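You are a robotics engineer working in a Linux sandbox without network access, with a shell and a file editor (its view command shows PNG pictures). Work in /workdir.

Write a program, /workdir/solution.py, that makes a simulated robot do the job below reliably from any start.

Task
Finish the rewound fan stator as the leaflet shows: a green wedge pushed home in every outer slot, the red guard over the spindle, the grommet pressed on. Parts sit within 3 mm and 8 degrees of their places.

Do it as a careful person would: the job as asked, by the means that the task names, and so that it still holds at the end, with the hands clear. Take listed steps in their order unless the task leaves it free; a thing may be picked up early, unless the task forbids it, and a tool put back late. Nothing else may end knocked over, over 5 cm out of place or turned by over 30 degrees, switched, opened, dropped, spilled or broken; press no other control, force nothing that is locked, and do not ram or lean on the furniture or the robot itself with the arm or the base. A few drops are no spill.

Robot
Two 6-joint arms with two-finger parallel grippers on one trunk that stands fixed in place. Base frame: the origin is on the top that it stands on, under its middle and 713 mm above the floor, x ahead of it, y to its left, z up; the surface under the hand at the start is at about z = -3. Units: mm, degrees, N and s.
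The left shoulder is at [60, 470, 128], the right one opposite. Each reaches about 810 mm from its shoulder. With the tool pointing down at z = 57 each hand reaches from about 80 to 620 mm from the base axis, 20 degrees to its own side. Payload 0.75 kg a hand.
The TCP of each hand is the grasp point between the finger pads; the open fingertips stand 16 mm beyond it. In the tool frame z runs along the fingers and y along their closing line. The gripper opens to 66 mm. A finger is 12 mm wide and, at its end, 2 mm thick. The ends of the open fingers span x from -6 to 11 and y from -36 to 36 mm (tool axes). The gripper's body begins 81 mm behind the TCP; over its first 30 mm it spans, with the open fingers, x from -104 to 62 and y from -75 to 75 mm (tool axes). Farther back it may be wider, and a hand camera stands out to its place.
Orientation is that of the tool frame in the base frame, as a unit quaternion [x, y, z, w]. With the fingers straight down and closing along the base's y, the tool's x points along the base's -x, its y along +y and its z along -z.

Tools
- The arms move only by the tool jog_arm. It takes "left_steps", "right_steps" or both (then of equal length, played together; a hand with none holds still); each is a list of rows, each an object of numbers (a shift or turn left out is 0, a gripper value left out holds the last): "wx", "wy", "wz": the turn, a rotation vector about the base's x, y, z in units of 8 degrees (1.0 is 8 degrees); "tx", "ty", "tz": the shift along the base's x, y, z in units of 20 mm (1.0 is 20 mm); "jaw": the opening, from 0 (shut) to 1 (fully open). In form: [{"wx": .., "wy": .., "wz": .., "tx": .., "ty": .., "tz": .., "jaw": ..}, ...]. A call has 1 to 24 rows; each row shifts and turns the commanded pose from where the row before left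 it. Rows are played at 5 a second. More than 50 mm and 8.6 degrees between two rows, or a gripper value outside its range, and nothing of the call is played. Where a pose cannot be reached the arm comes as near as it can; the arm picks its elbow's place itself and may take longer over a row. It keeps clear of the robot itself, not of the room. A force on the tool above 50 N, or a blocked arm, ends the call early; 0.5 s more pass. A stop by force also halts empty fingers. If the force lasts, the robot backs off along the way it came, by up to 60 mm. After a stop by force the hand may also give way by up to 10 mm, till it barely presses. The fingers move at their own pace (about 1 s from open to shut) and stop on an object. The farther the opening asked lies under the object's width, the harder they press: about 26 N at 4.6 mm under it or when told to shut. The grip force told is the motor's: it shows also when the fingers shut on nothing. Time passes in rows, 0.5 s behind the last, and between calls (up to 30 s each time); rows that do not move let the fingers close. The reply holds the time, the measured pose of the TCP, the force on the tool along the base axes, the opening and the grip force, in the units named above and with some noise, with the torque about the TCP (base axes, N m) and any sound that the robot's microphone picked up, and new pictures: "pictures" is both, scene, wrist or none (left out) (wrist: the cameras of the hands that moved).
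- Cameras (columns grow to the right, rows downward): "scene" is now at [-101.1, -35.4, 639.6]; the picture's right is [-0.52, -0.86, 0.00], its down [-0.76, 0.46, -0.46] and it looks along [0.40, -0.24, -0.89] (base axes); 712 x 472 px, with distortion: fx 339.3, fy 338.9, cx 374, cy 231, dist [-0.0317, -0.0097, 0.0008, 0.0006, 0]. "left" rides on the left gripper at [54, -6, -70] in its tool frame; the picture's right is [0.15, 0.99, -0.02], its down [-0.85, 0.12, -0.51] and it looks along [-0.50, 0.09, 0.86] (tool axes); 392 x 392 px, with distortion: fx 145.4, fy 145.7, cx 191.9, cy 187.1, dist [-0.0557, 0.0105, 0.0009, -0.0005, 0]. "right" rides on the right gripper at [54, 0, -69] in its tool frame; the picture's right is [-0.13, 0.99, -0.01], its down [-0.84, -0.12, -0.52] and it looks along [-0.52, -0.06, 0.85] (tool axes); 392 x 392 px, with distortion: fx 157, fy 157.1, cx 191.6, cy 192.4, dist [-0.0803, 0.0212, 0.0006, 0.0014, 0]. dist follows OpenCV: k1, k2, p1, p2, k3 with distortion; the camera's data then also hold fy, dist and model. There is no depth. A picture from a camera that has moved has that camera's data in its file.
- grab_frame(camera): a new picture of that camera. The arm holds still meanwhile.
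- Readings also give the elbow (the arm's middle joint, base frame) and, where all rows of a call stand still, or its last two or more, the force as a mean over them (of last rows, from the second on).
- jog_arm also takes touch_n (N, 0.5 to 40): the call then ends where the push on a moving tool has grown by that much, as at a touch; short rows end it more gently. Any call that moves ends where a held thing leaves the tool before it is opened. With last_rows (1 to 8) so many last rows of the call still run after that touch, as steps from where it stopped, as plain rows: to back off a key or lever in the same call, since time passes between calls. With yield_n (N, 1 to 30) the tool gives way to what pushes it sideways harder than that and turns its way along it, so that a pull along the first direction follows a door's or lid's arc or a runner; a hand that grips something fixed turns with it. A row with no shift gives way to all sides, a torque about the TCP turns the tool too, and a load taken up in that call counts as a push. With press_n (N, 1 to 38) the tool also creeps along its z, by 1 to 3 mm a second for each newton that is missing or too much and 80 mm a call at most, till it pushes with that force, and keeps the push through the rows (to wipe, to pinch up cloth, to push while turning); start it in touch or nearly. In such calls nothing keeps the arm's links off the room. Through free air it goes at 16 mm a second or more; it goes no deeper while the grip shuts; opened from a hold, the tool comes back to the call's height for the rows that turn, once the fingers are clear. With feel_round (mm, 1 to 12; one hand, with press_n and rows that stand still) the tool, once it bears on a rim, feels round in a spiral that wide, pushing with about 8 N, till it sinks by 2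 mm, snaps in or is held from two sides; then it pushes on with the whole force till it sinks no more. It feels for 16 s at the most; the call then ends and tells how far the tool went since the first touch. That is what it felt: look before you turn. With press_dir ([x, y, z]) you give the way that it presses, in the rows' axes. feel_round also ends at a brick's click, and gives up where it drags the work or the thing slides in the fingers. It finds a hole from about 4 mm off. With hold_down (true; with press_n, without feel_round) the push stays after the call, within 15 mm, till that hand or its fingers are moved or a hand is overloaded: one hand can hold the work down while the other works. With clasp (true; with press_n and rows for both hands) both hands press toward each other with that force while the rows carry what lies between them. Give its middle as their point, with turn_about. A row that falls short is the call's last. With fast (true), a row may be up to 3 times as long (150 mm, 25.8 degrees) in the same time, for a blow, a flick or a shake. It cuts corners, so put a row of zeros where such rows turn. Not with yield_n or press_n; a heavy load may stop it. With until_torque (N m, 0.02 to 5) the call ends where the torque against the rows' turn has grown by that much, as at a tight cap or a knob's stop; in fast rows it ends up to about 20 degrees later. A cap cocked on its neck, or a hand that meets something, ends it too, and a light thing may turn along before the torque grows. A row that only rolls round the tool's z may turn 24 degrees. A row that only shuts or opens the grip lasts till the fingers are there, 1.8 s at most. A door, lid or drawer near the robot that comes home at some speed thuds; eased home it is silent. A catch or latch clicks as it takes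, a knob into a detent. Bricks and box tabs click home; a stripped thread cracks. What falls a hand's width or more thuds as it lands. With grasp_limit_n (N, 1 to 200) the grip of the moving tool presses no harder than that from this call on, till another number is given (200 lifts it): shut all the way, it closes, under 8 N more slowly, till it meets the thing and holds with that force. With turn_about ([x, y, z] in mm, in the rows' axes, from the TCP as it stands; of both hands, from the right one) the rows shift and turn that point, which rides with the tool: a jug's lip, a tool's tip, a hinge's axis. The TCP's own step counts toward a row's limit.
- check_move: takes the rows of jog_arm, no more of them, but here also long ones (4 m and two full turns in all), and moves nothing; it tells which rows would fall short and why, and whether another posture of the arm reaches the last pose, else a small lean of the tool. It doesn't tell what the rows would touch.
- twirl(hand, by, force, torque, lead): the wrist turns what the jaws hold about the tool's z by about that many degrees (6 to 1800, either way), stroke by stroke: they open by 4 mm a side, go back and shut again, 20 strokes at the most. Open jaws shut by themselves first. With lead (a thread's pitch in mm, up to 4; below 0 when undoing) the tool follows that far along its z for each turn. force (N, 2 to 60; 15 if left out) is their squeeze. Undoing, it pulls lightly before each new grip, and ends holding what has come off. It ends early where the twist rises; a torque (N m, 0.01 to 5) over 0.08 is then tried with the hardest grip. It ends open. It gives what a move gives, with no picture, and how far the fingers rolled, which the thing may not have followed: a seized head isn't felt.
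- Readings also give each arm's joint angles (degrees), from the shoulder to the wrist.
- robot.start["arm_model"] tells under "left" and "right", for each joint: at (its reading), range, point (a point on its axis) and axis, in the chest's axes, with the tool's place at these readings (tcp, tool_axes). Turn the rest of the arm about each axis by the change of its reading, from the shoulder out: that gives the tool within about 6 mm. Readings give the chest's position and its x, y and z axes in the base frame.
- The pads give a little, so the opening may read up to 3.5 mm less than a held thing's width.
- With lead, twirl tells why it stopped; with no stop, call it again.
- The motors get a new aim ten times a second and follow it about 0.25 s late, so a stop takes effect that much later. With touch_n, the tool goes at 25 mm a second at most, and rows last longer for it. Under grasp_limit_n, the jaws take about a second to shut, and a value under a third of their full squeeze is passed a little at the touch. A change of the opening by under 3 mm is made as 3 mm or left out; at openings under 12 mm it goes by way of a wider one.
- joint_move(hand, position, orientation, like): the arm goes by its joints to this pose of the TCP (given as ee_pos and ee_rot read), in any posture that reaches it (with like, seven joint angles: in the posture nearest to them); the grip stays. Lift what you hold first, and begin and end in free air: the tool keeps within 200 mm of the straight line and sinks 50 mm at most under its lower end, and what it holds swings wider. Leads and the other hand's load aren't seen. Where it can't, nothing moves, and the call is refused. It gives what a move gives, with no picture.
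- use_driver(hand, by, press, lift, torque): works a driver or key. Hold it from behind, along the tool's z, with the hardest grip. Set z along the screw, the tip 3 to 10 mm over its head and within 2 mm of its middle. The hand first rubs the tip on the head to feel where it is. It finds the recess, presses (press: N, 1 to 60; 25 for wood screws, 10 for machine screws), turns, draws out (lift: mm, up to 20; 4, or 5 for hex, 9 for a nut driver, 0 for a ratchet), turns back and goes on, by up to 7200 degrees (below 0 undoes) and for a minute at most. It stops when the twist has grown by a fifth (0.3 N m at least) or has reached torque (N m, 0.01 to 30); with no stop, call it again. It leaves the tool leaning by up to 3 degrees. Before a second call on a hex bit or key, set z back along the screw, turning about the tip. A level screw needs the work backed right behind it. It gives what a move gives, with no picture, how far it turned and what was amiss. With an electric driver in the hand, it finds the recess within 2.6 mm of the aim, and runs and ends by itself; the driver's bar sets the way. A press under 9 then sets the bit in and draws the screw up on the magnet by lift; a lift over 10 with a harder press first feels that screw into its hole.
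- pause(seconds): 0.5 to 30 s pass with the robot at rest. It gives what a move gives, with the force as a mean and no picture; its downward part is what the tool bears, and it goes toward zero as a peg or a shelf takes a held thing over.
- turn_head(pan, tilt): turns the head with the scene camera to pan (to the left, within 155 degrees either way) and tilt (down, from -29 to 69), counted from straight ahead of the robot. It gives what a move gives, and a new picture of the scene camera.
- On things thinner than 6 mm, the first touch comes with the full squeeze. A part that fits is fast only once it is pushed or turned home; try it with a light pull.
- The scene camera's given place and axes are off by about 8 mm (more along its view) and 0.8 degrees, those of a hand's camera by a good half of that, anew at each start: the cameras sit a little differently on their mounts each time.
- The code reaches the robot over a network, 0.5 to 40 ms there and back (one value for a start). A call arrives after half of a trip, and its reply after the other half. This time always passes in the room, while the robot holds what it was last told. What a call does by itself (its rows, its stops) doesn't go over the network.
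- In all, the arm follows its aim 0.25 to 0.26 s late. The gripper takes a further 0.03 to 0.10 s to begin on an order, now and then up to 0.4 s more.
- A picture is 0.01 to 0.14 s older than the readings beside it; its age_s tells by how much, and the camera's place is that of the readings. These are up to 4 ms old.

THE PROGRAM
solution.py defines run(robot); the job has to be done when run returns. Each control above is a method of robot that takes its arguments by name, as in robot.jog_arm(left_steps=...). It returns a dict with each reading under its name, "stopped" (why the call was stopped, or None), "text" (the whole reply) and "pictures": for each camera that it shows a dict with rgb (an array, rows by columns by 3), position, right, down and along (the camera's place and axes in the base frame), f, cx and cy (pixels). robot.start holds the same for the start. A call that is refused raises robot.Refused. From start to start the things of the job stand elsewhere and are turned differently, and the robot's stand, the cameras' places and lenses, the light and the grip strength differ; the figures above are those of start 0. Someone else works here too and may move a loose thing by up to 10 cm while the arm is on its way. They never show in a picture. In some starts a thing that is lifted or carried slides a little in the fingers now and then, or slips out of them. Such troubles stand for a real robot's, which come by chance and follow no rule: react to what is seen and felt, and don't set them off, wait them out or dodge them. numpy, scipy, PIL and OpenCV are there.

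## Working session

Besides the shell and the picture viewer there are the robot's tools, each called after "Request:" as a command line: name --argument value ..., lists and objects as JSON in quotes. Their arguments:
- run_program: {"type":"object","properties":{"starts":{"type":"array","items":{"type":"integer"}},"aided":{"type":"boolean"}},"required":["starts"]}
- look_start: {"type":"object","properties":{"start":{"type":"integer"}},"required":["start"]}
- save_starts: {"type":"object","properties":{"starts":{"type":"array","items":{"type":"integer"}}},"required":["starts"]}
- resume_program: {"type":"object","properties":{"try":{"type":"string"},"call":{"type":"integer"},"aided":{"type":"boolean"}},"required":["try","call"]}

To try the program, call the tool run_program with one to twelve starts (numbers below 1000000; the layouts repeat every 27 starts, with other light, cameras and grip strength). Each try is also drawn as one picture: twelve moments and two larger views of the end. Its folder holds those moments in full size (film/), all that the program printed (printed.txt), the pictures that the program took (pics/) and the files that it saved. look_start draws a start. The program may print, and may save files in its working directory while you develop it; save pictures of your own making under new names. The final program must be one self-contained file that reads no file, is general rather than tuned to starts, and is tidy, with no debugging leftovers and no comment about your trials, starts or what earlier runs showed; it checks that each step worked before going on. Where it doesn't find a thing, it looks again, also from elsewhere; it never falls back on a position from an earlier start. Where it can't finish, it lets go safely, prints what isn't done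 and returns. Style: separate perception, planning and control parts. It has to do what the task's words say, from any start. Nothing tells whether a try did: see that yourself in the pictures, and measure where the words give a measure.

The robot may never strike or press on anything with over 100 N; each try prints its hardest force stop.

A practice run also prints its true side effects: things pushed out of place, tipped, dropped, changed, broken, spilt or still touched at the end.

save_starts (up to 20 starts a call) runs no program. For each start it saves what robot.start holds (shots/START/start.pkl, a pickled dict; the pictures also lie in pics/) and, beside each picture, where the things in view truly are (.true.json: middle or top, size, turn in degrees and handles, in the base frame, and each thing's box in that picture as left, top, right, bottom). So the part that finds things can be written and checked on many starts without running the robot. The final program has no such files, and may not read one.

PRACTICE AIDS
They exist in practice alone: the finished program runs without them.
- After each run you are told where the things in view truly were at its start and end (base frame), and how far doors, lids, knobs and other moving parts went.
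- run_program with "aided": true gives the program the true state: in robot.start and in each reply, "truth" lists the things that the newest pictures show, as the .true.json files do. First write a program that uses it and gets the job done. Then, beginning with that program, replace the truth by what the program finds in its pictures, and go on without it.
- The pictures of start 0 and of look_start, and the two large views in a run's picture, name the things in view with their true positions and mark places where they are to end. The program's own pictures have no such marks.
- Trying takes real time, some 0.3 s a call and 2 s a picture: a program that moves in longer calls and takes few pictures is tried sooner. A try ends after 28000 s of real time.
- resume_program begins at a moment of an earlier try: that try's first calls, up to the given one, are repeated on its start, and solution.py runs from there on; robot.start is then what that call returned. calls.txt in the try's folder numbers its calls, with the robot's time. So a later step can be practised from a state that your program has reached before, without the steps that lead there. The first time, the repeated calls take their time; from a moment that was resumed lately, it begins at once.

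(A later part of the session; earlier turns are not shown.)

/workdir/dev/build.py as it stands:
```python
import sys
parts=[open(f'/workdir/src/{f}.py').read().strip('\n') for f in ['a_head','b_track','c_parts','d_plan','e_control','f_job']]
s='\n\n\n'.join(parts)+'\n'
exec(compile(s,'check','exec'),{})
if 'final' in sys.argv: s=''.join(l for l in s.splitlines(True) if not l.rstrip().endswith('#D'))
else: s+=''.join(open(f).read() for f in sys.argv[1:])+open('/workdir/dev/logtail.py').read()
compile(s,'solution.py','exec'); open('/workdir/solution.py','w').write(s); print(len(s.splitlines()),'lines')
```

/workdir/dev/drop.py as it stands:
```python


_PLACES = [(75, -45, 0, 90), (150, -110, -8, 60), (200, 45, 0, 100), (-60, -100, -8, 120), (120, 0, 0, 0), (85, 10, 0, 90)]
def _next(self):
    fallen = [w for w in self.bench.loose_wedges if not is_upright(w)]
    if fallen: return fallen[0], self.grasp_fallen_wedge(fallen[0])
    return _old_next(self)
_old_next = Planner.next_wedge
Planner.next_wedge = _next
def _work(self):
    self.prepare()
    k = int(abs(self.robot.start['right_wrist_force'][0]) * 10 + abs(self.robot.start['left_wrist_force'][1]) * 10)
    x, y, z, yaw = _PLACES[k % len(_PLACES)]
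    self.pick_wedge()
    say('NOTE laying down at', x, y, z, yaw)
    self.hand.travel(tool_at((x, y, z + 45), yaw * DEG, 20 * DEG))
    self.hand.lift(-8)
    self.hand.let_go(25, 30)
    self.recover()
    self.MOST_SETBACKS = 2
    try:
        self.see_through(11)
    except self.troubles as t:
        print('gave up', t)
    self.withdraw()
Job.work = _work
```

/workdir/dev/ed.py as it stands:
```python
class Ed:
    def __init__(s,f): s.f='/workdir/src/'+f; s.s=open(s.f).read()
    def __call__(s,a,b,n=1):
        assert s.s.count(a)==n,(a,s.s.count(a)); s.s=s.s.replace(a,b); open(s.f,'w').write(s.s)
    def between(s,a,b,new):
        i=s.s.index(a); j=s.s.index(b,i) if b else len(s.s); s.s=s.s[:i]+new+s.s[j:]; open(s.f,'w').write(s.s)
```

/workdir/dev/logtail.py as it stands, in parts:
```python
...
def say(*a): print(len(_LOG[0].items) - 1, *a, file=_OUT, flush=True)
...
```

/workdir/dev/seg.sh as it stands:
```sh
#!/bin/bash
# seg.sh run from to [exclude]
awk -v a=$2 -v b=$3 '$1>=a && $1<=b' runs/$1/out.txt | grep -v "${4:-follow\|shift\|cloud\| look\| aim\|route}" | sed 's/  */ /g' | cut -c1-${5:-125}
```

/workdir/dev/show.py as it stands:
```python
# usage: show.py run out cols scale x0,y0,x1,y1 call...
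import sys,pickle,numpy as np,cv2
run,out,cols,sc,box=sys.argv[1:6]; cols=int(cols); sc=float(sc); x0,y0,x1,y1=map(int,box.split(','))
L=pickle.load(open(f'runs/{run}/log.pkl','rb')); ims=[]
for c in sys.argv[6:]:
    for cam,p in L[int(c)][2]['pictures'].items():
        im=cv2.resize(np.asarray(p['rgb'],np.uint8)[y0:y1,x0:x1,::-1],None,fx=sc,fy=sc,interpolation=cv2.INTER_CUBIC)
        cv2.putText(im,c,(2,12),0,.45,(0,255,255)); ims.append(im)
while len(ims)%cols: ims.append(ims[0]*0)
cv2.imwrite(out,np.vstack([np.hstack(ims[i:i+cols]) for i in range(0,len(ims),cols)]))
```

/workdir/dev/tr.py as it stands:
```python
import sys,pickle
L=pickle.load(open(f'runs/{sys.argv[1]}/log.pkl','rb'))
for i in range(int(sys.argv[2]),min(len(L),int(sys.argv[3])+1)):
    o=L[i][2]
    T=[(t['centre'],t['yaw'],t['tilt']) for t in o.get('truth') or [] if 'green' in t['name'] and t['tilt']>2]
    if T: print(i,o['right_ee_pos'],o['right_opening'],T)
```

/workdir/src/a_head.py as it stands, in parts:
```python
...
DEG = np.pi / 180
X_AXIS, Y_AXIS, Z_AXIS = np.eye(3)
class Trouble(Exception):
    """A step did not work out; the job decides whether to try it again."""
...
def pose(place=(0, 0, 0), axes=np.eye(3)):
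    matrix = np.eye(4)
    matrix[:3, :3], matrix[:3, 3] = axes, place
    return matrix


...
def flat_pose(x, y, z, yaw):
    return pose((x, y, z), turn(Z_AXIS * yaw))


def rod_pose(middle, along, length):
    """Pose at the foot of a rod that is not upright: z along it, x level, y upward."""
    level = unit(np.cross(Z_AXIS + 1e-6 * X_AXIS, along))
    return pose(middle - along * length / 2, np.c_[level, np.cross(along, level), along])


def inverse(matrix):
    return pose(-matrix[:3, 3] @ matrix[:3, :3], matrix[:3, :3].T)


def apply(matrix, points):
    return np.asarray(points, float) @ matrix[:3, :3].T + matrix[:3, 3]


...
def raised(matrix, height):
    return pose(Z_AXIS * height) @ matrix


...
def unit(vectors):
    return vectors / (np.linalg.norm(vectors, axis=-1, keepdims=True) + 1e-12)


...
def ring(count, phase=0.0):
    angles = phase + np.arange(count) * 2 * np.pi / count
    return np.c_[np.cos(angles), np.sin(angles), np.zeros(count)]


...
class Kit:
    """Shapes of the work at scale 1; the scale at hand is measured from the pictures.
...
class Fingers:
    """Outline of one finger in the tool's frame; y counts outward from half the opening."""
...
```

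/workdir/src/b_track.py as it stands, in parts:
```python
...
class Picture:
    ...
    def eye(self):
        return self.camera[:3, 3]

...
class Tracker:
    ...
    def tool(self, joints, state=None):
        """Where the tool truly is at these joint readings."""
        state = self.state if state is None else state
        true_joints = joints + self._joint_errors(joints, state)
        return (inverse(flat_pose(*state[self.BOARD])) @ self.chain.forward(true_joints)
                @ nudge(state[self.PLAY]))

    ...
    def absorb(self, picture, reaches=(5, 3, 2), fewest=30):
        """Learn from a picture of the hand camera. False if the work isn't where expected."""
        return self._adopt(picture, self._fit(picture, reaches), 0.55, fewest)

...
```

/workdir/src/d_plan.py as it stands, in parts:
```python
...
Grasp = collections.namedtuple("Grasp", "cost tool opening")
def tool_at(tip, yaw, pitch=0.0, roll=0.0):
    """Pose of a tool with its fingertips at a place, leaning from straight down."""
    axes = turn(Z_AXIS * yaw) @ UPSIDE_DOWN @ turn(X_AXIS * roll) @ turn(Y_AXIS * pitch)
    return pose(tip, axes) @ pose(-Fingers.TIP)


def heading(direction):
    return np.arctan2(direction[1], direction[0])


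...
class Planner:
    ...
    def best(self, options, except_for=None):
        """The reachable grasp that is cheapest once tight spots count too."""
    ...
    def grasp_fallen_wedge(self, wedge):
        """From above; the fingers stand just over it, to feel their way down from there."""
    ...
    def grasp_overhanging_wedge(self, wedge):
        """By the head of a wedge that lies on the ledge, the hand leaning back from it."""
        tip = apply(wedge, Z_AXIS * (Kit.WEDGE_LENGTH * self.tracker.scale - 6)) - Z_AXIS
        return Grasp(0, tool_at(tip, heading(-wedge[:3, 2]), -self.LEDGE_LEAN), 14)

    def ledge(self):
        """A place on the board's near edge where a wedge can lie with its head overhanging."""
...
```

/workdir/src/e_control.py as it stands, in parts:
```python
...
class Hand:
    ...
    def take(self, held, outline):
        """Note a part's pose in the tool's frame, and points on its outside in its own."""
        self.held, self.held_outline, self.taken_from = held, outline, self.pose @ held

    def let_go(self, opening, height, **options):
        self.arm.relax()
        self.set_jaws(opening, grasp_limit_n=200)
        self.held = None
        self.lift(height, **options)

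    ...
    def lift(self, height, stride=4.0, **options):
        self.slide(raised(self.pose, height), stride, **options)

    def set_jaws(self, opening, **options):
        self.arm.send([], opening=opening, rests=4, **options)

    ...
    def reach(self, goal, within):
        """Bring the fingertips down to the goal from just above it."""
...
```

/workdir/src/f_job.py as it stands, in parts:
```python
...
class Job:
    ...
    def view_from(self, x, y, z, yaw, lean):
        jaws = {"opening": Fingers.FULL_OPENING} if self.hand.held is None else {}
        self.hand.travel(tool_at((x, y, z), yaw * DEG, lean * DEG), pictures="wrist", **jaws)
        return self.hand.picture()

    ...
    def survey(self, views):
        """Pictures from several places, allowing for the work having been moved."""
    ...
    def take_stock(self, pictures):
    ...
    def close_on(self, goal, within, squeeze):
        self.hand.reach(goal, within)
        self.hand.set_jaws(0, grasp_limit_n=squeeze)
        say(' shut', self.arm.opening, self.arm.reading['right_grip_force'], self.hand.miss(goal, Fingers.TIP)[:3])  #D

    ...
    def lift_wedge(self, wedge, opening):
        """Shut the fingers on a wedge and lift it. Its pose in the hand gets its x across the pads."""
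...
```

Request:
run_program --starts '[0,1,2,3]' --aided true

```text
start 0: the program ran to its end; ended at 440 s after 124 calls; force stops 0; side effects: none; picture: runs/023_start0/film.png
truly, at the start (base frame, mm): red guard disc middle [307.0, 82.0, 14.0], turned -140.0 degrees; black rubber grommet middle [335.0, -384.0, 13.0], turned -68.0 degrees; green slot wedge middle [254.0, -68.0, 23.0], turned -82.0 degrees; green slot wedge middle [250.0, -35.0, 23.0], turned 96.0 degrees; green slot wedge middle [245.0, -1.0, 23.0], turned 98.0 degrees; green slot wedge middle [297.0, -63.0, 23.0], turned -82.0 degrees; green slot wedge middle [292.0, -29.0, 23.0], turned 96.0 degrees; green slot wedge middle [293.0, 22.0, 23.0], turned 96.0 degrees; rewound fan stator middle [290.0, -169.0, 61.0], turned -82.0 degrees; stator leaflet middle [491.0, -137.0, 125.0], turned -82.0 degrees; wedging board middle [290.0, -169.0, 17.0], turned -82.0 degrees
truly, at the end (base frame, mm): red guard disc middle [307.0, 82.0, 14.0], turned -140.0 degrees; black rubber grommet middle [335.0, -384.0, 13.0], turned -68.0 degrees; green slot wedge middle [254.0, -68.0, 23.0], turned -82.0 degrees; green slot wedge middle [250.0, -35.0, 23.0], turned 96.0 degrees; green slot wedge middle [245.0, -1.0, 23.0], turned 98.0 degrees; green slot wedge middle [297.0, -62.0, 23.0], turned -82.0 degrees; green slot wedge middle [292.0, -29.0, 23.0], turned 97.0 degrees; green slot wedge middle [294.0, 22.0, 23.0], turned 96.0 degrees; green slot wedge middle [267.0, -286.0, 23.0], turned 88.0 degrees; green slot wedge middle [270.0, -307.0, 23.0], turned 120.0 degrees; green slot wedge middle [273.0, -334.0, 23.0], turned 111.0 degrees; green slot wedge middle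 [301.0, -269.0, 23.0], turned -62.0 degrees; green slot wedge middle [310.0, -342.0, 7.0], turned -88.0 degrees; green slot wedge middle [307.0, -305.0, 9.0], turned -176.0 degrees; rewound fan stator middle [290.0, -169.0, 61.0], turned -82.0 degrees; wedging board middle [290.0, -169.0, 17.0], turned -82.0 degrees
truly, parts that move: red side cutters handle turns from 0 (shut) to 38 (open) degrees: -0 at the start, -0 to -0 on the way, -0 at the end
Setback: the fingers didn't close on the wedge. Looking again.
Setback: the fingers didn't close on the wedge. Looking again.
gave up the fingers didn't close on the wedge

start 1: the program ran to its end; ended at 228 s after 72 calls; force stops 0; side effects: none; picture: runs/023_start1/film.png
truly, at the start (base frame, mm): red guard disc middle [152.0, 83.0, 11.0], turned 162.0 degrees; black rubber grommet middle [229.0, -363.0, 10.0], turned 61.0 degrees; green slot wedge middle [194.0, -227.0, 19.0], turned -130.0 degrees; green slot wedge middle [182.0, -262.0, 19.0], turned -85.0 degrees; green slot wedge middle [185.0, -294.0, 19.0], turned 95.0 degrees; green slot wedge middle [234.0, -222.0, 19.0], turned 111.0 degrees; green slot wedge middle [203.0, -265.0, 19.0], turned 89.0 degrees; green slot wedge middle [248.0, -279.0, 19.0], turned 85.0 degrees; stator leaflet middle [395.0, -106.0, 126.0], turned -85.0 degrees; rewound fan stator middle [192.0, -128.0, 56.0], turned -85.0 degrees; wedging board middle [192.0, -128.0, 14.0], turned -85.0 degrees; ball bearing middle [646.0, 208.0, 59.0], turned -85.0 degrees; part wound stator middle [646.0, 206.0, 54.0], turned -85.0 degrees
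truly, at the end (base frame, mm): red guard disc middle [152.0, 83.0, 11.0], turned 162.0 degrees; black rubber grommet middle [229.0, -363.0, 10.0], turned 61.0 degrees; green slot wedge middle [161.0, -57.0, 19.0], turned 93.0 degrees; green slot wedge middle [161.0, 2.0, 19.0], turned -85.0 degrees; green slot wedge middle [158.0, 35.0, 19.0], turned -79.0 degrees; green slot wedge middle [220.0, -5.0, 19.0], turned 78.0 degrees; green slot wedge middle [201.0, 6.0, 19.0], turned 95.0 degrees; green slot wedge middle [200.0, 52.0, 19.0], turned -97.0 degrees; green slot wedge middle [194.0, -227.0, 19.0], turned -130.0 degrees; green slot wedge middle [182.0, -262.0, 19.0], turned -85.0 degrees; green slot wedge middle [185.0, -294.0, 19.0], turned 95.0 degrees; green slot wedge middle [234.0, -222.0, 19.0], turned 111.0 degrees; green slot wedge middle [182.0, -184.0, 47.0], turned 79.0 degrees; green slot wedge middle [114.0, -288.0, -4.0], turned -15.0 degrees; rewound fan stator middle [192.0, -128.0, 56.0], turned -85.0 degrees; wedging board middle [192.0, -128.0, 14.0], turned -85.0 degrees

start 2: the program ran to its end; ended at 347 s after 90 calls; force stops 0; side effects: none; picture: runs/023_start2/film.png
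truly, at the start (base frame, mm): red guard disc middle [291.0, 150.0, 12.0], turned -152.0 degrees; black rubber grommet middle [332.0, -332.0, 11.0], turned -81.0 degrees; green slot wedge middle [265.0, -15.0, 20.0], turned 99.0 degrees; green slot wedge middle [260.0, 18.0, 20.0], turned 105.0 degrees; green slot wedge middle [249.0, 67.0, 20.0], turned -56.0 degrees; green slot wedge middle [307.0, -24.0, 20.0], turned -116.0 degrees; green slot wedge middle [301.0, 25.0, 20.0], turned 99.0 degrees; green slot wedge middle [299.0, 76.0, 20.0], turned 96.0 degrees; green slot wedge middle [286.0, -235.0, 20.0], turned 116.0 degrees; green slot wedge middle [324.0, -243.0, 20.0], turned -89.0 degrees; green slot wedge middle [322.0, -274.0, 20.0], turned -48.0 degrees; green slot wedge middle [339.0, -211.0, 20.0], turned 99.0 degrees; green slot wedge middle [344.0, -244.0, 20.0], turned -73.0 degrees; rewound fan stator middle [302.0, -113.0, 58.0], turned -81.0 degrees; wedging board middle [302.0, -113.0, 15.0], turned -81.0 degrees; stator leaflet middle [503.0, -76.0, 128.0], turned -81.0 degrees
truly, at the end (base frame, mm): red guard disc middle [292.0, 150.0, 12.0], turned -152.0 degrees; black rubber grommet middle [332.0, -332.0, 11.0], turned -81.0 degrees; green slot wedge middle [265.0, -14.0, 20.0], turned 99.0 degrees; green slot wedge middle [260.0, 19.0, 20.0], turned 105.0 degrees; green slot wedge middle [250.0, 67.0, 20.0], turned -56.0 degrees; green slot wedge middle [307.0, -24.0, 20.0], turned -116.0 degrees; green slot wedge middle [301.0, 25.0, 20.0], turned 99.0 degrees; green slot wedge middle [299.0, 77.0, 20.0], turned 96.0 degrees; green slot wedge middle [286.0, -235.0, 20.0], turned 116.0 degrees; green slot wedge middle [324.0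, -243.0, 20.0], turned -89.0 degrees; green slot wedge middle [322.0, -274.0, 20.0], turned -48.0 degrees; green slot wedge middle [339.0, -211.0, 20.0], turned 99.0 degrees; green slot wedge middle [344.0, -244.0, 20.0], turned -73.0 degrees; green slot wedge middle [287.0, -186.0, 5.0], turned 95.0 degrees; rewound fan stator middle [302.0, -113.0, 58.0], turned -81.0 degrees; wedging board middle [302.0, -113.0, 15.0], turned -81.0 degrees
Setback: the fingers didn't close on the wedge. Looking again.
Setback: no pose of the hand is both clear and within reach. Looking again.
gave up no pose of the hand is both clear and within reach

start 3: the program ran to its end; ended at 338 s after 119 calls; force stops 0; side effects: none; picture: runs/023_start3/film.png
truly, at the start (base frame, mm): red guard disc middle [294.0, 17.0, 12.0], turned 68.0 degrees; black rubber grommet middle [284.0, -436.0, 11.0], turned 80.0 degrees; green slot wedge middle [269.0, -114.0, 20.0], turned 93.0 degrees; green slot wedge middle [249.0, -90.0, 20.0], turned -96.0 degrees; green slot wedge middle [249.0, -31.0, 20.0], turned 122.0 degrees; green slot wedge middle [291.0, -123.0, 20.0], turned 98.0 degrees; green slot wedge middle [291.0, -90.0, 20.0], turned 84.0 degrees; green slot wedge middle [298.0, -35.0, 20.0], turned -84.0 degrees; green slot wedge middle [242.0, -310.0, 20.0], turned 108.0 degrees; green slot wedge middle [230.0, -360.0, 20.0], turned 106.0 degrees; green slot wedge middle [273.0, -324.0, 20.0], turned -65.0 degrees; green slot wedge middle [279.0, -357.0, 20.0], turned 103.0 degrees; stator leaflet middle [474.0, -221.0, 121.0], turned -90.0 degrees; rewound fan stator middle [271.0, -227.0, 58.0], turned -90.0 degrees; wedging board middle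 [271.0, -227.0, 15.0], turned -90.0 degrees
truly, at the end (base frame, mm): red guard disc middle [294.0, 17.0, 12.0], turned 68.0 degrees; black rubber grommet middle [285.0, -436.0, 11.0], turned 80.0 degrees; green slot wedge middle [269.0, -114.0, 20.0], turned 93.0 degrees; green slot wedge middle [249.0, -90.0, 20.0], turned -96.0 degrees; green slot wedge middle [249.0, -30.0, 20.0], turned 122.0 degrees; green slot wedge middle [291.0, -123.0, 20.0], turned 98.0 degrees; green slot wedge middle [291.0, -90.0, 20.0], turned 84.0 degrees; green slot wedge middle [298.0, -35.0, 20.0], turned -84.0 degrees; green slot wedge middle [242.0, -309.0, 20.0], turned 108.0 degrees; green slot wedge middle [230.0, -360.0, 20.0], turned 106.0 degrees; green slot wedge middle [256.0, -284.0, 48.0], turned -104.0 degrees; green slot wedge middle [273.0, -324.0, 20.0], turned -65.0 degrees; green slot wedge middle [279.0, -357.0, 20.0], turned 103.0 degrees; green slot wedge middle [313.0, -395.0, 20.0], turned 74.0 degrees; rewound fan stator middle [271.0, -227.0, 58.0], turned -89.0 degrees; wedging board middle [271.0, -227.0, 15.0], turned -90.0 degrees
```

```bash
cd /workdir && for s in 0 1 2 3; do echo == $s; dev/seg.sh 023_start$s 14 200 'follow\|shift\|cloud 0...\ \[.*\[0. 0. 1.\]\| look\| aim\|route\|catch\| push \|seated\|guard\|grommet\|cloud' 200; done
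```

```text
== 0
16 fingers 62 0.20939126248940765
16 best 0.14394438990076489 6.449624423255817 [ 24.57 4.43 120.43 -0.02 54.76 41.24] 12 [ 0. 0. -1.]
17 hover 0.99 [170.63 45.03 0.27] [-0.09 -0.05 -0. -0. -0. 0.91]
20 reached [0.44 0.77 0.52]
21 shut 1.4 26.0
23 held 0.97 [ 3.19 0. 43.49] [-0.57 -0.17 -0.07 0.7 -0.12 0. ] 1.3
23 NOTE laying down at 120 0 0 0
44 STEP 11 158.4
44 best 30.56450088199187 -0.008359207269762109 [ 27.81 3.15 127.97 2.46 53.14 -67.97] 11 [-0.01 -0.09 -1. ]
48 fallen [(array([157.42, -1.32, 0.81]), array([ 1. , -0.08, 0. ]), 0.995), (array([190.88, -4.12, 0.91]), array([-1. , 0.08, -0.01]), 0.9901)]
48 best 48.57106430754533 -1.0089818631327871 [ 31.73 5.19 126.08 -5.55 56.63 120.72] 11 [ 0.13 -0.1 -0.99]
53 reached [-0.57 -0. -0.54]
56 shut 0.0 20.0
59 TROUBLE the fingers didn't close on the wedge
75 STEP 11 270.2
75 best 30.67024716161308 -0.015867178642304358 [ 27.81 3.17 128.02 2.45 53. -68.05] 11 [-0.01 -0.09 -1. ]
79 fallen [(array([157.41, -1.36, 0.85]), array([ 1. , -0.08, 0.01]), 0.9949), (array([190.87, -4.08, 1.01]), array([-1. , 0.08, -0.01]), 0.9892)]
79 best 48.74874117662901 -1.0188333256522428 [ 31.76 5.21 126.01 -5.57 56.72 120.66] 11 [ 0.13 -0.1 -0.99]
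85 reached [-0.7 0.44 -0.59]
88 shut 0.0 20.1
91 TROUBLE the fingers didn't close on the wedge
107 STEP 11 382.0
107 best 30.580380748825114 -0.009509580707667067 [ 27.79 3.17 127.97 2.42 53.1 -67.89] 11 [-0.01 -0.09 -1. ]
111 fallen [(array([157.3 , -1.33, 0.95]), array([ 1. , -0.08, 0. ]), 0.9948), (array([190.78, -4.12, 1.03]), array([-1. , 0.08, -0.01]), 0.9891)]
111 best 48.210278936599444 -1.0010490377358523 [ 32.83 5.92 125.26 -5.4 56.96 -58.31] 11 [ 0.13 -0.1 -0.99]
116 reached [-0.38 0.2 -0.71]
119 shut 0.0 20.1
122 TROUBLE the fingers didn't close on the wedge
== 1
16 fingers 57 0.14249807864396508
16 best 0.18018098568157043 13.663214527842236 [ 46.1 -5.21 133.46 -1.09 50.66 51.62] 12 [ 0. 0. -1.]
17 hover 0.99 [154.81 43.92 0.69] [ 0.02 -0.04 -0.01 0. -0. 2.5 ]
19 reached [-0.02 0.04 -0.58]
20 shut 1.3 25.8
22 held 0.97 [ 3.15 0. 42.84] [-0.01 -0.11 0.33 0.52 0.22 0. ] 1.1
22 NOTE laying down at 150 -110 -8 60
42 STEP 11 152.3
42 best 0.18928592837884733 12.725746786598023 [ 55.73 -8.25 136.83 -1.11 50.29 54.23] 12 [ 0. 0. -1.]
43 hover 0.99 [137.67 0.57 0.6 ] [-0.04 0.02 -0.01 0. -0. -0.73]
47 reached [-0.2 0.53 0.37]
48 shut 1.3 25.6
50 held 0.96 [ 3.31 0. 41.49] [-0.23 -0. 0.11 0.35 -0.45 0. ] 1.1
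50 best 0.2632722985753001 30.114742479076284 [ 67.04 -3.65 119.61 -0.35 62.87 75.42] 7 [-0.01 -0.01 -1. ]
53 held 0.96 [ 3.08 -0. 41.6 ] [-1.08 0.2 0.52 -0.57 -1.3 -0.02] 1.1
54 lowered [-0.4 -0.21 -0.71]
68 pushed 1.7 True
== 2
16 fingers 65 0.2085797632436216
16 best 0.08212397048032834 16.394485892979425 [ 31.52 8.2 115.9 -0.76 55.92 23.53] 12 [ 0. 0. -1.]
17 hover 0.97 [182.79 25.4 0.58] [-0.15 -0.15 0. 0. -0.01 -2.31]
20 reached [-0.74 -0.83 -0.54]
21 shut 1.3 22.0
23 held 0.97 [ 4.52 0. 43.69] [-0.51 -0.4 -0.15 0.72 -1. -0.01] 1.3
23 NOTE laying down at 75 -45 0 90
43 STEP 11 154.1
43 best 58.04492832492903 -0.7699721887389119 [ 56.62 2.69 132.39 -12.71 27.25 -121.78] 11 [-0.16 0.28 -0.95]
47 fallen [(array([ 70.09, -44.91, 1.26]), array([ 0.02, 1. , -0. ]), 0.9778), (array([ 70.68, -12.05, 1.25]), array([-0.02, -1. , -0. ]), 0.9754)]
47 best 61.980093342291426 -0.994583877930822 [ 56.81 2.94 132.26 -12.96 27.19 -121.18] 11 [-0.16 0.28 -0.95]
51 reached [ 0.45 -0.77 -0.48]
55 shut 0.0 17.2
58 TROUBLE the fingers didn't close on the wedge
74 STEP 11 261.7
74 TROUBLE no pose of the hand is both clear and within reach
89 STEP 11 328.9
89 TROUBLE no pose of the hand is both clear and within reach
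== 3
16 fingers 66 0.1666609663506248
16 best 0.17249382308438774 17.00662845626555 [ 18.36 -23.19 149.84 0.26 52.7 49.42] 12 [ 0. 0. -1.]
17 hover 0.99 [184.17 -44.38 0.39] [-0.21 -0.04 -0.01 0. 0. 0.57]
19 reached [-0.18 0.06 0.18]
20 shut 1.2 32.2
22 held 0.98 [ 3.83 0. 43.37] [-0.38 -0.12 0.11 -0.23 0.04 0. ] 1.2
22 NOTE laying down at -60 -100 -8 120
42 STEP 11 152.7
42 best 0.18699722833482216 4.056268259447888 [ 70.27 11.11 119.28 0.17 48.96 53.57] 16 [ 0. 0. -1.]
45 fallen [(array([-87.23, -79.76, -7.09]), array([ 0.33, -0.94, -0. ]), 0.9925), (array([ -76.15, -111.14, -7.2 ]), array([-0.33, 0.94, -0. ]), 0.9959)]
45 best 0.18628398265792234 3.5082376733838756 [ 70.32 11.17 119.51 0.1 48.62 53.37] 16 [ 0. 0. -1.]
48 reached [ 0.38 0.04 -0.56]
54 shut 4.9 32.3
56 best 0.4624655232740369 3.839117131653349 [ 90.85 11.9 130.31 -53.31 52.2 132.49] 14 [ 0. 0.64 -0.77]
61 reached [-0.74 -0.86 0.06]
74 fallen [(array([-62.16, -51.37, 0.75]), array([ 0., -1., 0.]), 0.9961), (array([-61.99, -84.57, 1.2 ]), array([-0. , 1. , -0.01]), 0.9922)]
78 reached [ 1.49 -0.01 0.57]
79 shut 4.6 31.4
81 held 0.98 [-18.62 0. 32.56] [-1.82 -0.32 0.8 0.48 1.87 0.57] 4.6
81 best 0.2530724647494349 30.027678754975703 [ 11.42 -25.63 155.15 65.42 46.31 72.5 ] 7 [-0.72 0.2 -0.67]
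85 held 0.9 [-20.44 -0.32 33.36] [ 0.23 -0.91 0.8 1.01 -1.44 1.1 ] 4.6
86 lowered [0.84 0.45 0.62]
96 pushed 6.0 False
99 STEP 11 295.8
99 best 0.10110420923675818 9.101836407935963 [ 43.97 -10.49 127.39 0.09 62.58 -28.96] 0 [ 0. 0. -1.]
103 reached [0.06 0.16 0.28]
115 pressed 0.3 Truegrep: warning: stray \ before white space
grep: warning: stray \ before white space
grep: warning: stray \ before white space
grep: warning: stray \ before white space
```

```bash
cd /workdir && dev/seg.sh 023_start0 44 58 'follow\|shift\| look\| aim\|route\|catch\|seated\|guard\|grommet' 200; dev/seg.sh 023_start2 47 56 'follow\|shift\| look\| aim\|route\|catch\|seated\|guard\|grommet' 200;  dev/seg.sh 023_start3 47 100 'follow\|shift\| look\| aim\|route\|catch\|seated\|guard\|grommet' 120; dev/seg.sh 023_start1 42 42 'xxx' 200; python dev/tr.py 023_start0 22 50 | cut -c1-200 | head -5; python dev/show.py 023_start1 dev/m.png 4 0.8 0,0,392,392 $(seq 28 42)
```

```text
44 cloud 0.93 [158.26 -1.3 3.14] [ 1. -0.08 -0.05] [-0.01 -0.63 0.78]
44 cloud 0.97 [120. -0.5 5.27] [ 1. -0.06 0.01] [0.05 0.96 0.27]
44 cloud 0.97 [112.22 -37.65 0.52] [-0. 0. 1.] [-0.99 0.16 -0. ]
44 cloud 0.97 [134.31 -38.12 0.51] [-0. -0. 1.] [-0.92 -0.4 -0. ]
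44 cloud 0.97 [99.83 -2.45 0.6 ] [0. 0. 1.] [-0.94 -0.34 0. ]
44 cloud 0.97 [160.93 -38.06 0.47] [ 0. -0. 1.] [-0.97 -0.23 0. ]
44 cloud 0.94 [-172.95 -21.26 0.2 ] [-0.01 -0. 1. ] [-1. -0.04 -0.01]
44 cloud 0.9 [-138.94 -21.32 0.45] [-0. -0. 1.] [-1. -0.01 -0. ]
44 cloud 0.93 [-138.1 21.23 0.4 ] [0. 0. 1.] [-1. 0.08 0. ]
44 cloud 0.91 [-105.06 -21.33 0.48] [ 0. -0. 1.] [-1. 0. 0.]
44 cloud 0.92 [-189.49 29.5 0.12] [0. 0. 1.] [-1. -0. 0.]
44 cloud 0.93 [-104.98 21.29 0.33] [0. 0. 1.] [-1. -0.05 0. ]
44 STEP 11 158.4
44 best 30.56450088199187 -0.008359207269762109 [ 27.81 3.15 127.97 2.46 53.14 -67.97] 11 [-0.01 -0.09 -1. ]
48 fallen [(array([157.42, -1.32, 0.81]), array([ 1. , -0.08, 0. ]), 0.995), (array([190.88, -4.12, 0.91]), array([-1. , 0.08, -0.01]), 0.9901)]
48 best 48.57106430754533 -1.0089818631327871 [ 31.73 5.19 126.08 -5.55 56.63 120.72] 11 [ 0.13 -0.1 -0.99]
53 reached [-0.57 -0. -0.54]
54 push 0.5 [-0.71 0.36 -7.07] [0.18, -0.03, 10.69] 10.4
56 shut 0.0 20.0
47 fallen [(array([ 70.09, -44.91, 1.26]), array([ 0.02, 1. , -0. ]), 0.9778), (array([ 70.68, -12.05, 1.25]), array([-0.02, -1. , -0. ]), 0.9754)]
47 best 61.980093342291426 -0.994583877930822 [ 56.81 2.94 132.26 -12.96 27.19 -121.18] 11 [-0.16 0.28 -0.95]
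51 reached [ 0.45 -0.77 -0.48]
52 push 0.5 [ 0.37 -0.11 -6.46] [0.01, 2.25, 5.45] 11.1
53 push 0.5 [ 0.35 -0.32 -6.33] [-0.84, 0.39, 7.82] 11.2
55 shut 0.0 17.2
48 reached [ 0.38 0.04 -0.56]
49 push 0.5 [ 0.29 -0.19 -5.57] [0.88, 2.39, 5.01] 16.2
50 push 0.5 [ 0.19 -0.08 -3.86] [0.64, 1.7, 4.85] 16.2
51 push 0.5 [-0. -0.71 -2.56] [0.57, 2.32, 5.82] 16.2
52 push 0.5 [ 0.01 -0.71 -2.56] [0.36, 2.41, 12.01] 16.3
54 shut 4.9 32.3
56 best 0.4624655232740369 3.839117131653349 [ 90.85 11.9 130.31 -53.31 52.2 132.49] 14 [ 0. 0.64 -0.77]
61 reached [-0.74 -0.86 0.06]
62 push 0.5 [ -0.36 -0.04 -11.4 ] [1.54, 2.28, 5.05] 4.9
63 push 0.5 [-0.24 0.46 -9.23] [0.47, 1.36, 5.41] 4.9
64 push 0.5 [-0.48 -0.56 -7.5 ] [1.52, 2.11, 5.74] 4.9
65 push 0.5 [-0.57 -0.16 -6.22] [0.48, 2.31, 5.51] 4.9
66 push 0.5 [-0.27 0.37 -4.4 ] [1.74, 2.41, 5.31] 4.9
67 push 0.5 [-0.37 -0.21 -2.81] [1.98, 2.14, 5.64] 4.9
68 push 0.5 [-0.22 0.81 -0.79] [1.8, 1.61, 5.19] 4.9
69 push 0.5 [-0.13 0.63 -0.16] [-0.67, -1.16, 6.44] 4.9
74 fallen [(array([-62.16, -51.37, 0.75]), array([ 0., -1., 0.]), 0.9961), (array([-61.99, -84.57, 1.2 ]), array([-0. , 
78 reached [ 1.49 -0.01 0.57]
79 shut 4.6 31.4
81 held 0.98 [-18.62 0. 32.56] [-1.82 -0.32 0.8 0.48 1.87 0.57] 4.6
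81 best 0.2530724647494349 30.027678754975703 [ 11.42 -25.63 155.15 65.42 46.31 72.5 ] 7 [-0.72 0.2 -0.67]
85 held 0.9 [-20.44 -0.32 33.36] [ 0.23 -0.91 0.8 1.01 -1.44 1.1 ] 4.6
86 lowered [0.84 0.45 0.62]
87 push 0.5 [ 0.4 0.31 -3.51] [1.21, -1.55, 5.87] 4.6
88 push 0.5 [-0.11 0.18 -1.75] [1.12, -1.52, 6.26] 4.6
89 push 0.5 [ 0.66 -0.06 -0.09] [1.53, 0.51, 6.59] 4.6
90 push 3 [-0.03 0.12 -6.95] [1.1, 1.05, 8.58] 4.6
91 push 3 [-0.19 0.06 -5.91] [-0.59, -0.42, 11.14] 4.6
92 push 3 [-0.21 0.35 -5.14] [-1.53, -1.44, 12.17] 4.6
93 push 3 [-0.18 0.27 -3.43] [-0.34, -0.37, 10.89] 4.6
94 push 3 [-0.41 0.41 -2.7 ] [0.08, -0.48, 10.02] 4.6
95 push 3 [-0.28 0.28 -1.24] [-0.57, -3.66, 10.7] 4.6
96 push 3 [-0.25 0.12 -0.05] [-2.77, -5.26, 13.42] 4.6
96 pushed 6.0 False
99 STEP 11 295.8
99 best 0.10110420923675818 9.101836407935963 [ 43.97 -10.49 127.39 0.09 62.58 -28.96] 0 [ 0. 0. -1.]
42 follow [-1. -1. 1. -1. -1. -1.] [-0.03 0.18 0.05 -0.03 0.02 0.12]
42 seated 0 0.0 0.0
42 seated 1 0.0 -0.0
42 seated 2 0.0 0.1
42 seated 3 0.0 0.2
42 seated 4 0.0 0.6
42 seated 5 0.03 23.4
42 seated 6 0.17 25.2
42 seated 7 0.0 4.4
42 seated 8 0.0 0.0
42 seated 9 0.0 0.0
42 seated 10 0.0 -0.0
42 seated 11 0.0 1.0
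42 cloud 0.55 [155.39 -76.04 9.41] [ 0.12 -0.44 -0.89] [ 0.83 -0.45 0.33]
42 cloud 0.95 [165. -20.49 0.31] [ 0. -0. 1.] [-1. -0.02 0. ]
42 cloud 0.97 [98.77 -5.84 0.82] [0. 0.01 1. ] [-0.74 0.68 -0. ]
42 cloud 0.97 [137.67 0.57 0.6 ] [-0. 0. 1.] [-1. 0.09 -0. ]
42 cloud 0.94 [132.58 -20.48 0.34] [0. 0. 1.] [-1. -0.02 0. ]
42 cloud 0.97 [-120.06 37.91 0.64] [0. 0. 1.] [-0.97 0.26 0. ]
42 cloud 0.92 [-132.69 20.15 0.4 ] [0. 0. 1.] [-1. -0.03 0. ]
42 cloud 0.96 [97.22 34.63 0.53] [0. 0. 1.] [-0.96 -0.27 0. ]
42 cloud 0.87 [-131.73 -20.42 0.47] [ 0.01 -0. 1. ] [-1. 0.03 0.01]
42 cloud 0.92 [-165.15 -20.41 -0.16] [-0.01 -0. 1. ] [-0.99 -0.14 -0.01]
42 cloud 0.96 [-179.37 23.34 0.34] [-0. 0. 1.] [-0.97 0.23 -0. ]
42 cloud 0.95 [-73.2 -24.71 0.58] [-0. -0. 1.] [-1. 0.02 -0. ]
42 guard [(array([-213.43, -22.33, 0.04]), 0.98), (array([-213.43, -22.33, 0.04]), 0.98), (array([-213.43, -22.33, 0.04]), 0.98), (array([-213.43, -22.33, 0.04]), 0.98)]
42 grommet [(array([237.49, 18.35, -0.09]), 1.0), (array([-221.21, -23.82, -0.84]), 0.31), (array([142.09, -0.41, 1.11]), 0.25), (array([-112.18, 32.92, -1.04]), 0.3)]
42 STEP 11 152.3
42 best 0.18928592837884733 12.725746786598023 [ 55.73 -8.25 136.83 -1.11 50.29 54.23] 12 [ 0. 0. -1.]
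42 route 75.3 178
24 [306.2, -297.9, 65.4] 1.3 [([305.0, -286.0, 40.0], -173.0, 20)]
25 [306.4, -298.2, 57.9] 1.3 [([305.0, -286.0, 33.0], -173.0, 20)]
26 [306.4, -298.4, 57.8] 1.3 [([305.0, -286.0, 33.0], -173.0, 20)]
27 [306.4, -298.4, 57.8] 25.4 [([310.0, -343.0, 7.0], 98.0, 90), ([307.0, -305.0, 9.0], -176.0, 90)]
28 [305.3, -299.2, 87.7] 25.4 [([310.0, -343.0, 7.0], 98.0, 90), ([307.0, -305.0, 9.0], -176.0, 90)]
```

View /workdir/dev/m.png

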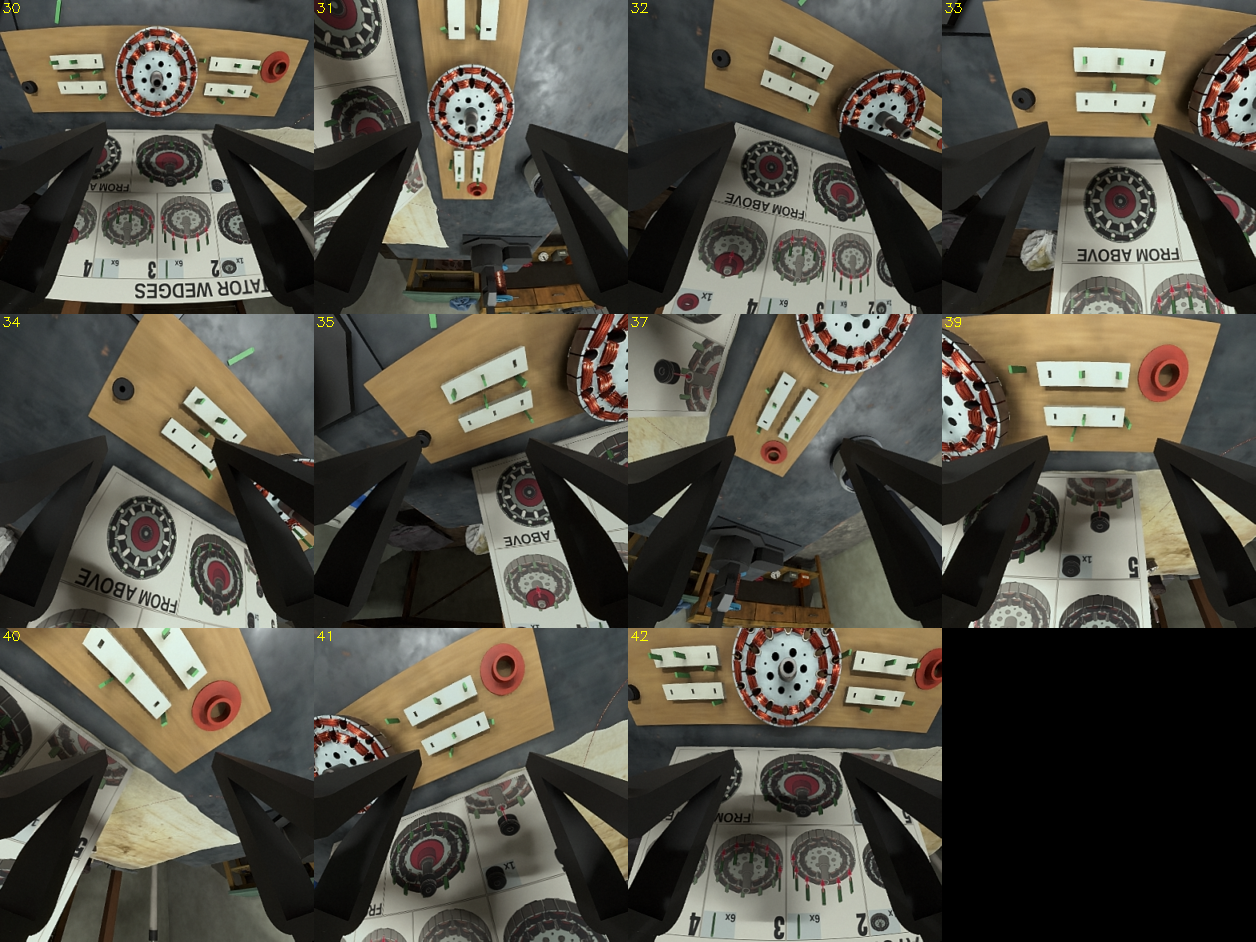

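```bash
cd /workdir && cp -r src /tmp/src_023 && python - <<'E'
exec(open('dev/ed.py').read())
e=Ed('a_head.py')
e('    BOSS_RADIUS = 28.0\n','')
e('''    WEDGE_LENGTH, WEDGE_WIDTH, WEDGE_THICK = 31.0, 5.6, 2.3
''','''    WEDGE_SIZES = WEDGE_WIDTH, WEDGE_THICK, WEDGE_LENGTH = 5.6, 2.3, 31.0
''')
e=Ed('d_plan.py')
e('''Grasp = collections.namedtuple("Grasp", "cost tool opening")

''','''Grasp = collections.namedtuple("Grasp", "cost tool opening")


class NoWay(Trouble):
    """The hand can't get somewhere."""

''')
e('raise Trouble("no pose of the hand','raise NoWay("no pose of the hand')
e('raise Trouble("a place is out of','raise NoWay("a place is out of')
e('raise Trouble("there is no clear way','raise NoWay("there is no clear way')
e('contextlib.suppress(Trouble)','contextlib.suppress(NoWay)')
e.between('    def grasp_fallen_wedge','    def grasp_overhanging','''    def grasp_fallen_wedge(self, wedge):
        """By its sides or, in a narrow spot, its ends. The fingers feel their way down from here."""
        length = Kit.WEDGE_LENGTH * self.tracker.scale
        holds = [((aside / 8) ** 2 + (16 - opening) / 3, aside, 0, opening)
                 for aside in (0, 9, -9) for opening in (16, 11)] + [(6, 0, 90, length + 7)]
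        options = [Grasp(cost + (pitch / 8) ** 2 + (roll / 3) ** 2,
                         tool_at(apply(wedge, Z_AXIS * (length / 2 + aside)) + 2.5 * Z_AXIS,
                                 heading(wedge[:3, 2]) + (yaw + flip) * DEG, pitch * DEG, roll * DEG), opening)
                   for (cost, aside, yaw, opening), flip, pitch, roll in itertools.product(
                       holds, (0, 180), (0, 8, -8, 16, -16, 24, -24), (0, 5, -5)) if not (yaw and roll)]
        return self.best(options, wedge)

''')
e.between('    def ledge','    def next_wedge','''    def ledge(self, held, opening):
        """A place on the board's near edge where the held wedge can lie with its head overhanging."""
        scale, choices = self.tracker.scale, []
        length = Kit.WEDGE_LENGTH * scale
        for x, along in itertools.product(range(-90, 181, 30), ring(24, -105 * DEG)[:4]):
            edge = np.array([x, -Kit.BOARD_HALF[1], Kit.WEDGE_THICK / 2]) * scale
            place = rod_pose(edge - along * (length / 2 - self.OVERHANG), along, length)
            poses = Grasp(0, raised(place @ inverse(held), 4), opening + 10), self.grasp_overhanging_wedge(place)
            with contextlib.suppress(NoWay):
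                choices.append((sum(self.best([each]).cost for each in poses), place))
        if not choices:
            raise NoWay("there is no place to lay a fallen wedge")
        return min(choices, key=lambda choice: choice[0])[1]

''')
e('''        say('  best', *info, best.opening, best.tool[:3, 2])  #D''','''        if len(options) > 1: say('  best', *np.round(info[:2], 1), info[2], best.opening, best.tool[:3, 2])  #D''')
e=Ed('f_job.py')
e('''    STATOR_VIEWS =''','''    WIDE_VIEWS = [(-250, 20, 130, 120, 0), (-220, -50, 140, 100, 0), (-130, -70, 130, 70, 0),
                  (-40, -80, 140, 110, 0), (40, -90, 140, 70, 0), (110, -80, 130, 120, 0),
                  (200, -60, 140, 90, 0), (270, 0, 130, 120, 0)]
    STATOR_VIEWS =''')
e('''        self.lift_wedge(seen, grasp.opening)
        if self.arm.opening < 3.2:
            self.hand.held = self.hand.held @ flat_pose(0, 0, 0, np.pi / 2)
''','''        self.lift_wedge(seen, grasp.opening)
''')
e.between('    def lift_wedge','        self.hand.lift(16, 2.5)','''    def lift_wedge(self, wedge, opening):
        """Shut the fingers on a wedge, which squares it up between them, and lift it."""
        self.hand.set_jaws(0, grasp_limit_n=200)
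        say(' shut', self.arm.opening, self.arm.reading['right_grip_force'])  #D
        sizes = np.array(Kit.WEDGE_SIZES) * self.scale
        misfits = np.abs(sizes - Fingers.PAD_GIVE - self.arm.opening)
        if self.arm.opening < Fingers.EMPTY or misfits.min() > 2.5:
            self.hand.let_go(opening, 30)
            raise Trouble("the fingers didn't close on the wedge")
        middle = inverse(self.hand.pose) @ wedge @ pose(Z_AXIS * sizes / 2)
        pinched, kept = ((0, 2), (1, 2), (2, 1))[misfits.argmin()]
        ways = Y_AXIS * np.copysign(1, middle[1, pinched]), unit(middle[:3, kept] * (1, 0, 1))
        axes = Rotation.align_vectors(ways, np.eye(3)[[pinched, kept]])[0].as_matrix()
        self.hand.take(pose(middle[:3, 3] * (1, 0, 1), axes) @ pose(-Z_AXIS * sizes / 2),
                       np.linspace(0, Z_AXIS * sizes, 6))
''')
e('self.arm.opening < 0.4','self.arm.opening < Fingers.EMPTY',2)
e('Fingers.TIP, 0.5, 1)','Fingers.TIP, 0.5, 3)')
e('self.planner.ledge()','self.planner.ledge(hand.held, self.arm.opening)')
e('''            picture = self.view_from(*view)
            if not self.tracker.absorb(picture):''','''            try:
                picture = self.view_from(*view)
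            except NoWay:
                say('NOTE no view', view)  #D
                continue
            if not self.tracker.absorb(picture):''')
e('''        self.take_stock(matched)
''','''        self.find_parts(matched)
''')
e('''        self.take_stock(self.survey(self.VIEWS))
''','''        self.find_parts(self.survey(self.VIEWS))
''')
e.between('    def close_on','    def pick_wedge','''    def find_parts(self, pictures):
        """Take stock from the pictures, and look farther afield if something is missing."""
        self.take_stock(pictures)
        if not self.bench.is_complete:
            say('NOTE wide views')  #D
            self.take_stock(pictures + self.survey(self.WIDE_VIEWS))

''')
e('''        self.close_on(seen @ inverse(part) @ grasp.tool, 1.0, shape.squeeze)
''','''        self.hand.reach(seen @ inverse(part) @ grasp.tool, 1.0)
        self.hand.set_jaws(0, grasp_limit_n=shape.squeeze)
        say(' shut', self.arm.opening, self.arm.reading['right_grip_force'])  #D
''')
e=Ed('d_plan.py')
e('''    def slot(self, number, height):''','''    @property
    def is_complete(self):
        return len(self.wedges) >= len(Kit.SLOTS) and {*self.round_parts, *self.fitted} == {*Kit.ROUND_PARTS}

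    def slot(self, number, height):''')
e=Ed('a_head.py')
e('    FULL_OPENING = 66.0\n','    FULL_OPENING, EMPTY, PAD_GIVE = 66.0, 0.4, 1.1\n')
E
sed -i 's/^_PLACES = .*/_PLACES = [(75, -45, 0, 90), (150, -110, -8, 60), (200, 45, 0, 100), (20, -30, 50, 120), (120, 0, 0, 0), (85, 10, 0, 90)]/' dev/drop.py
python dev/build.py dev/drop.py
```

```text
1943 lines
```

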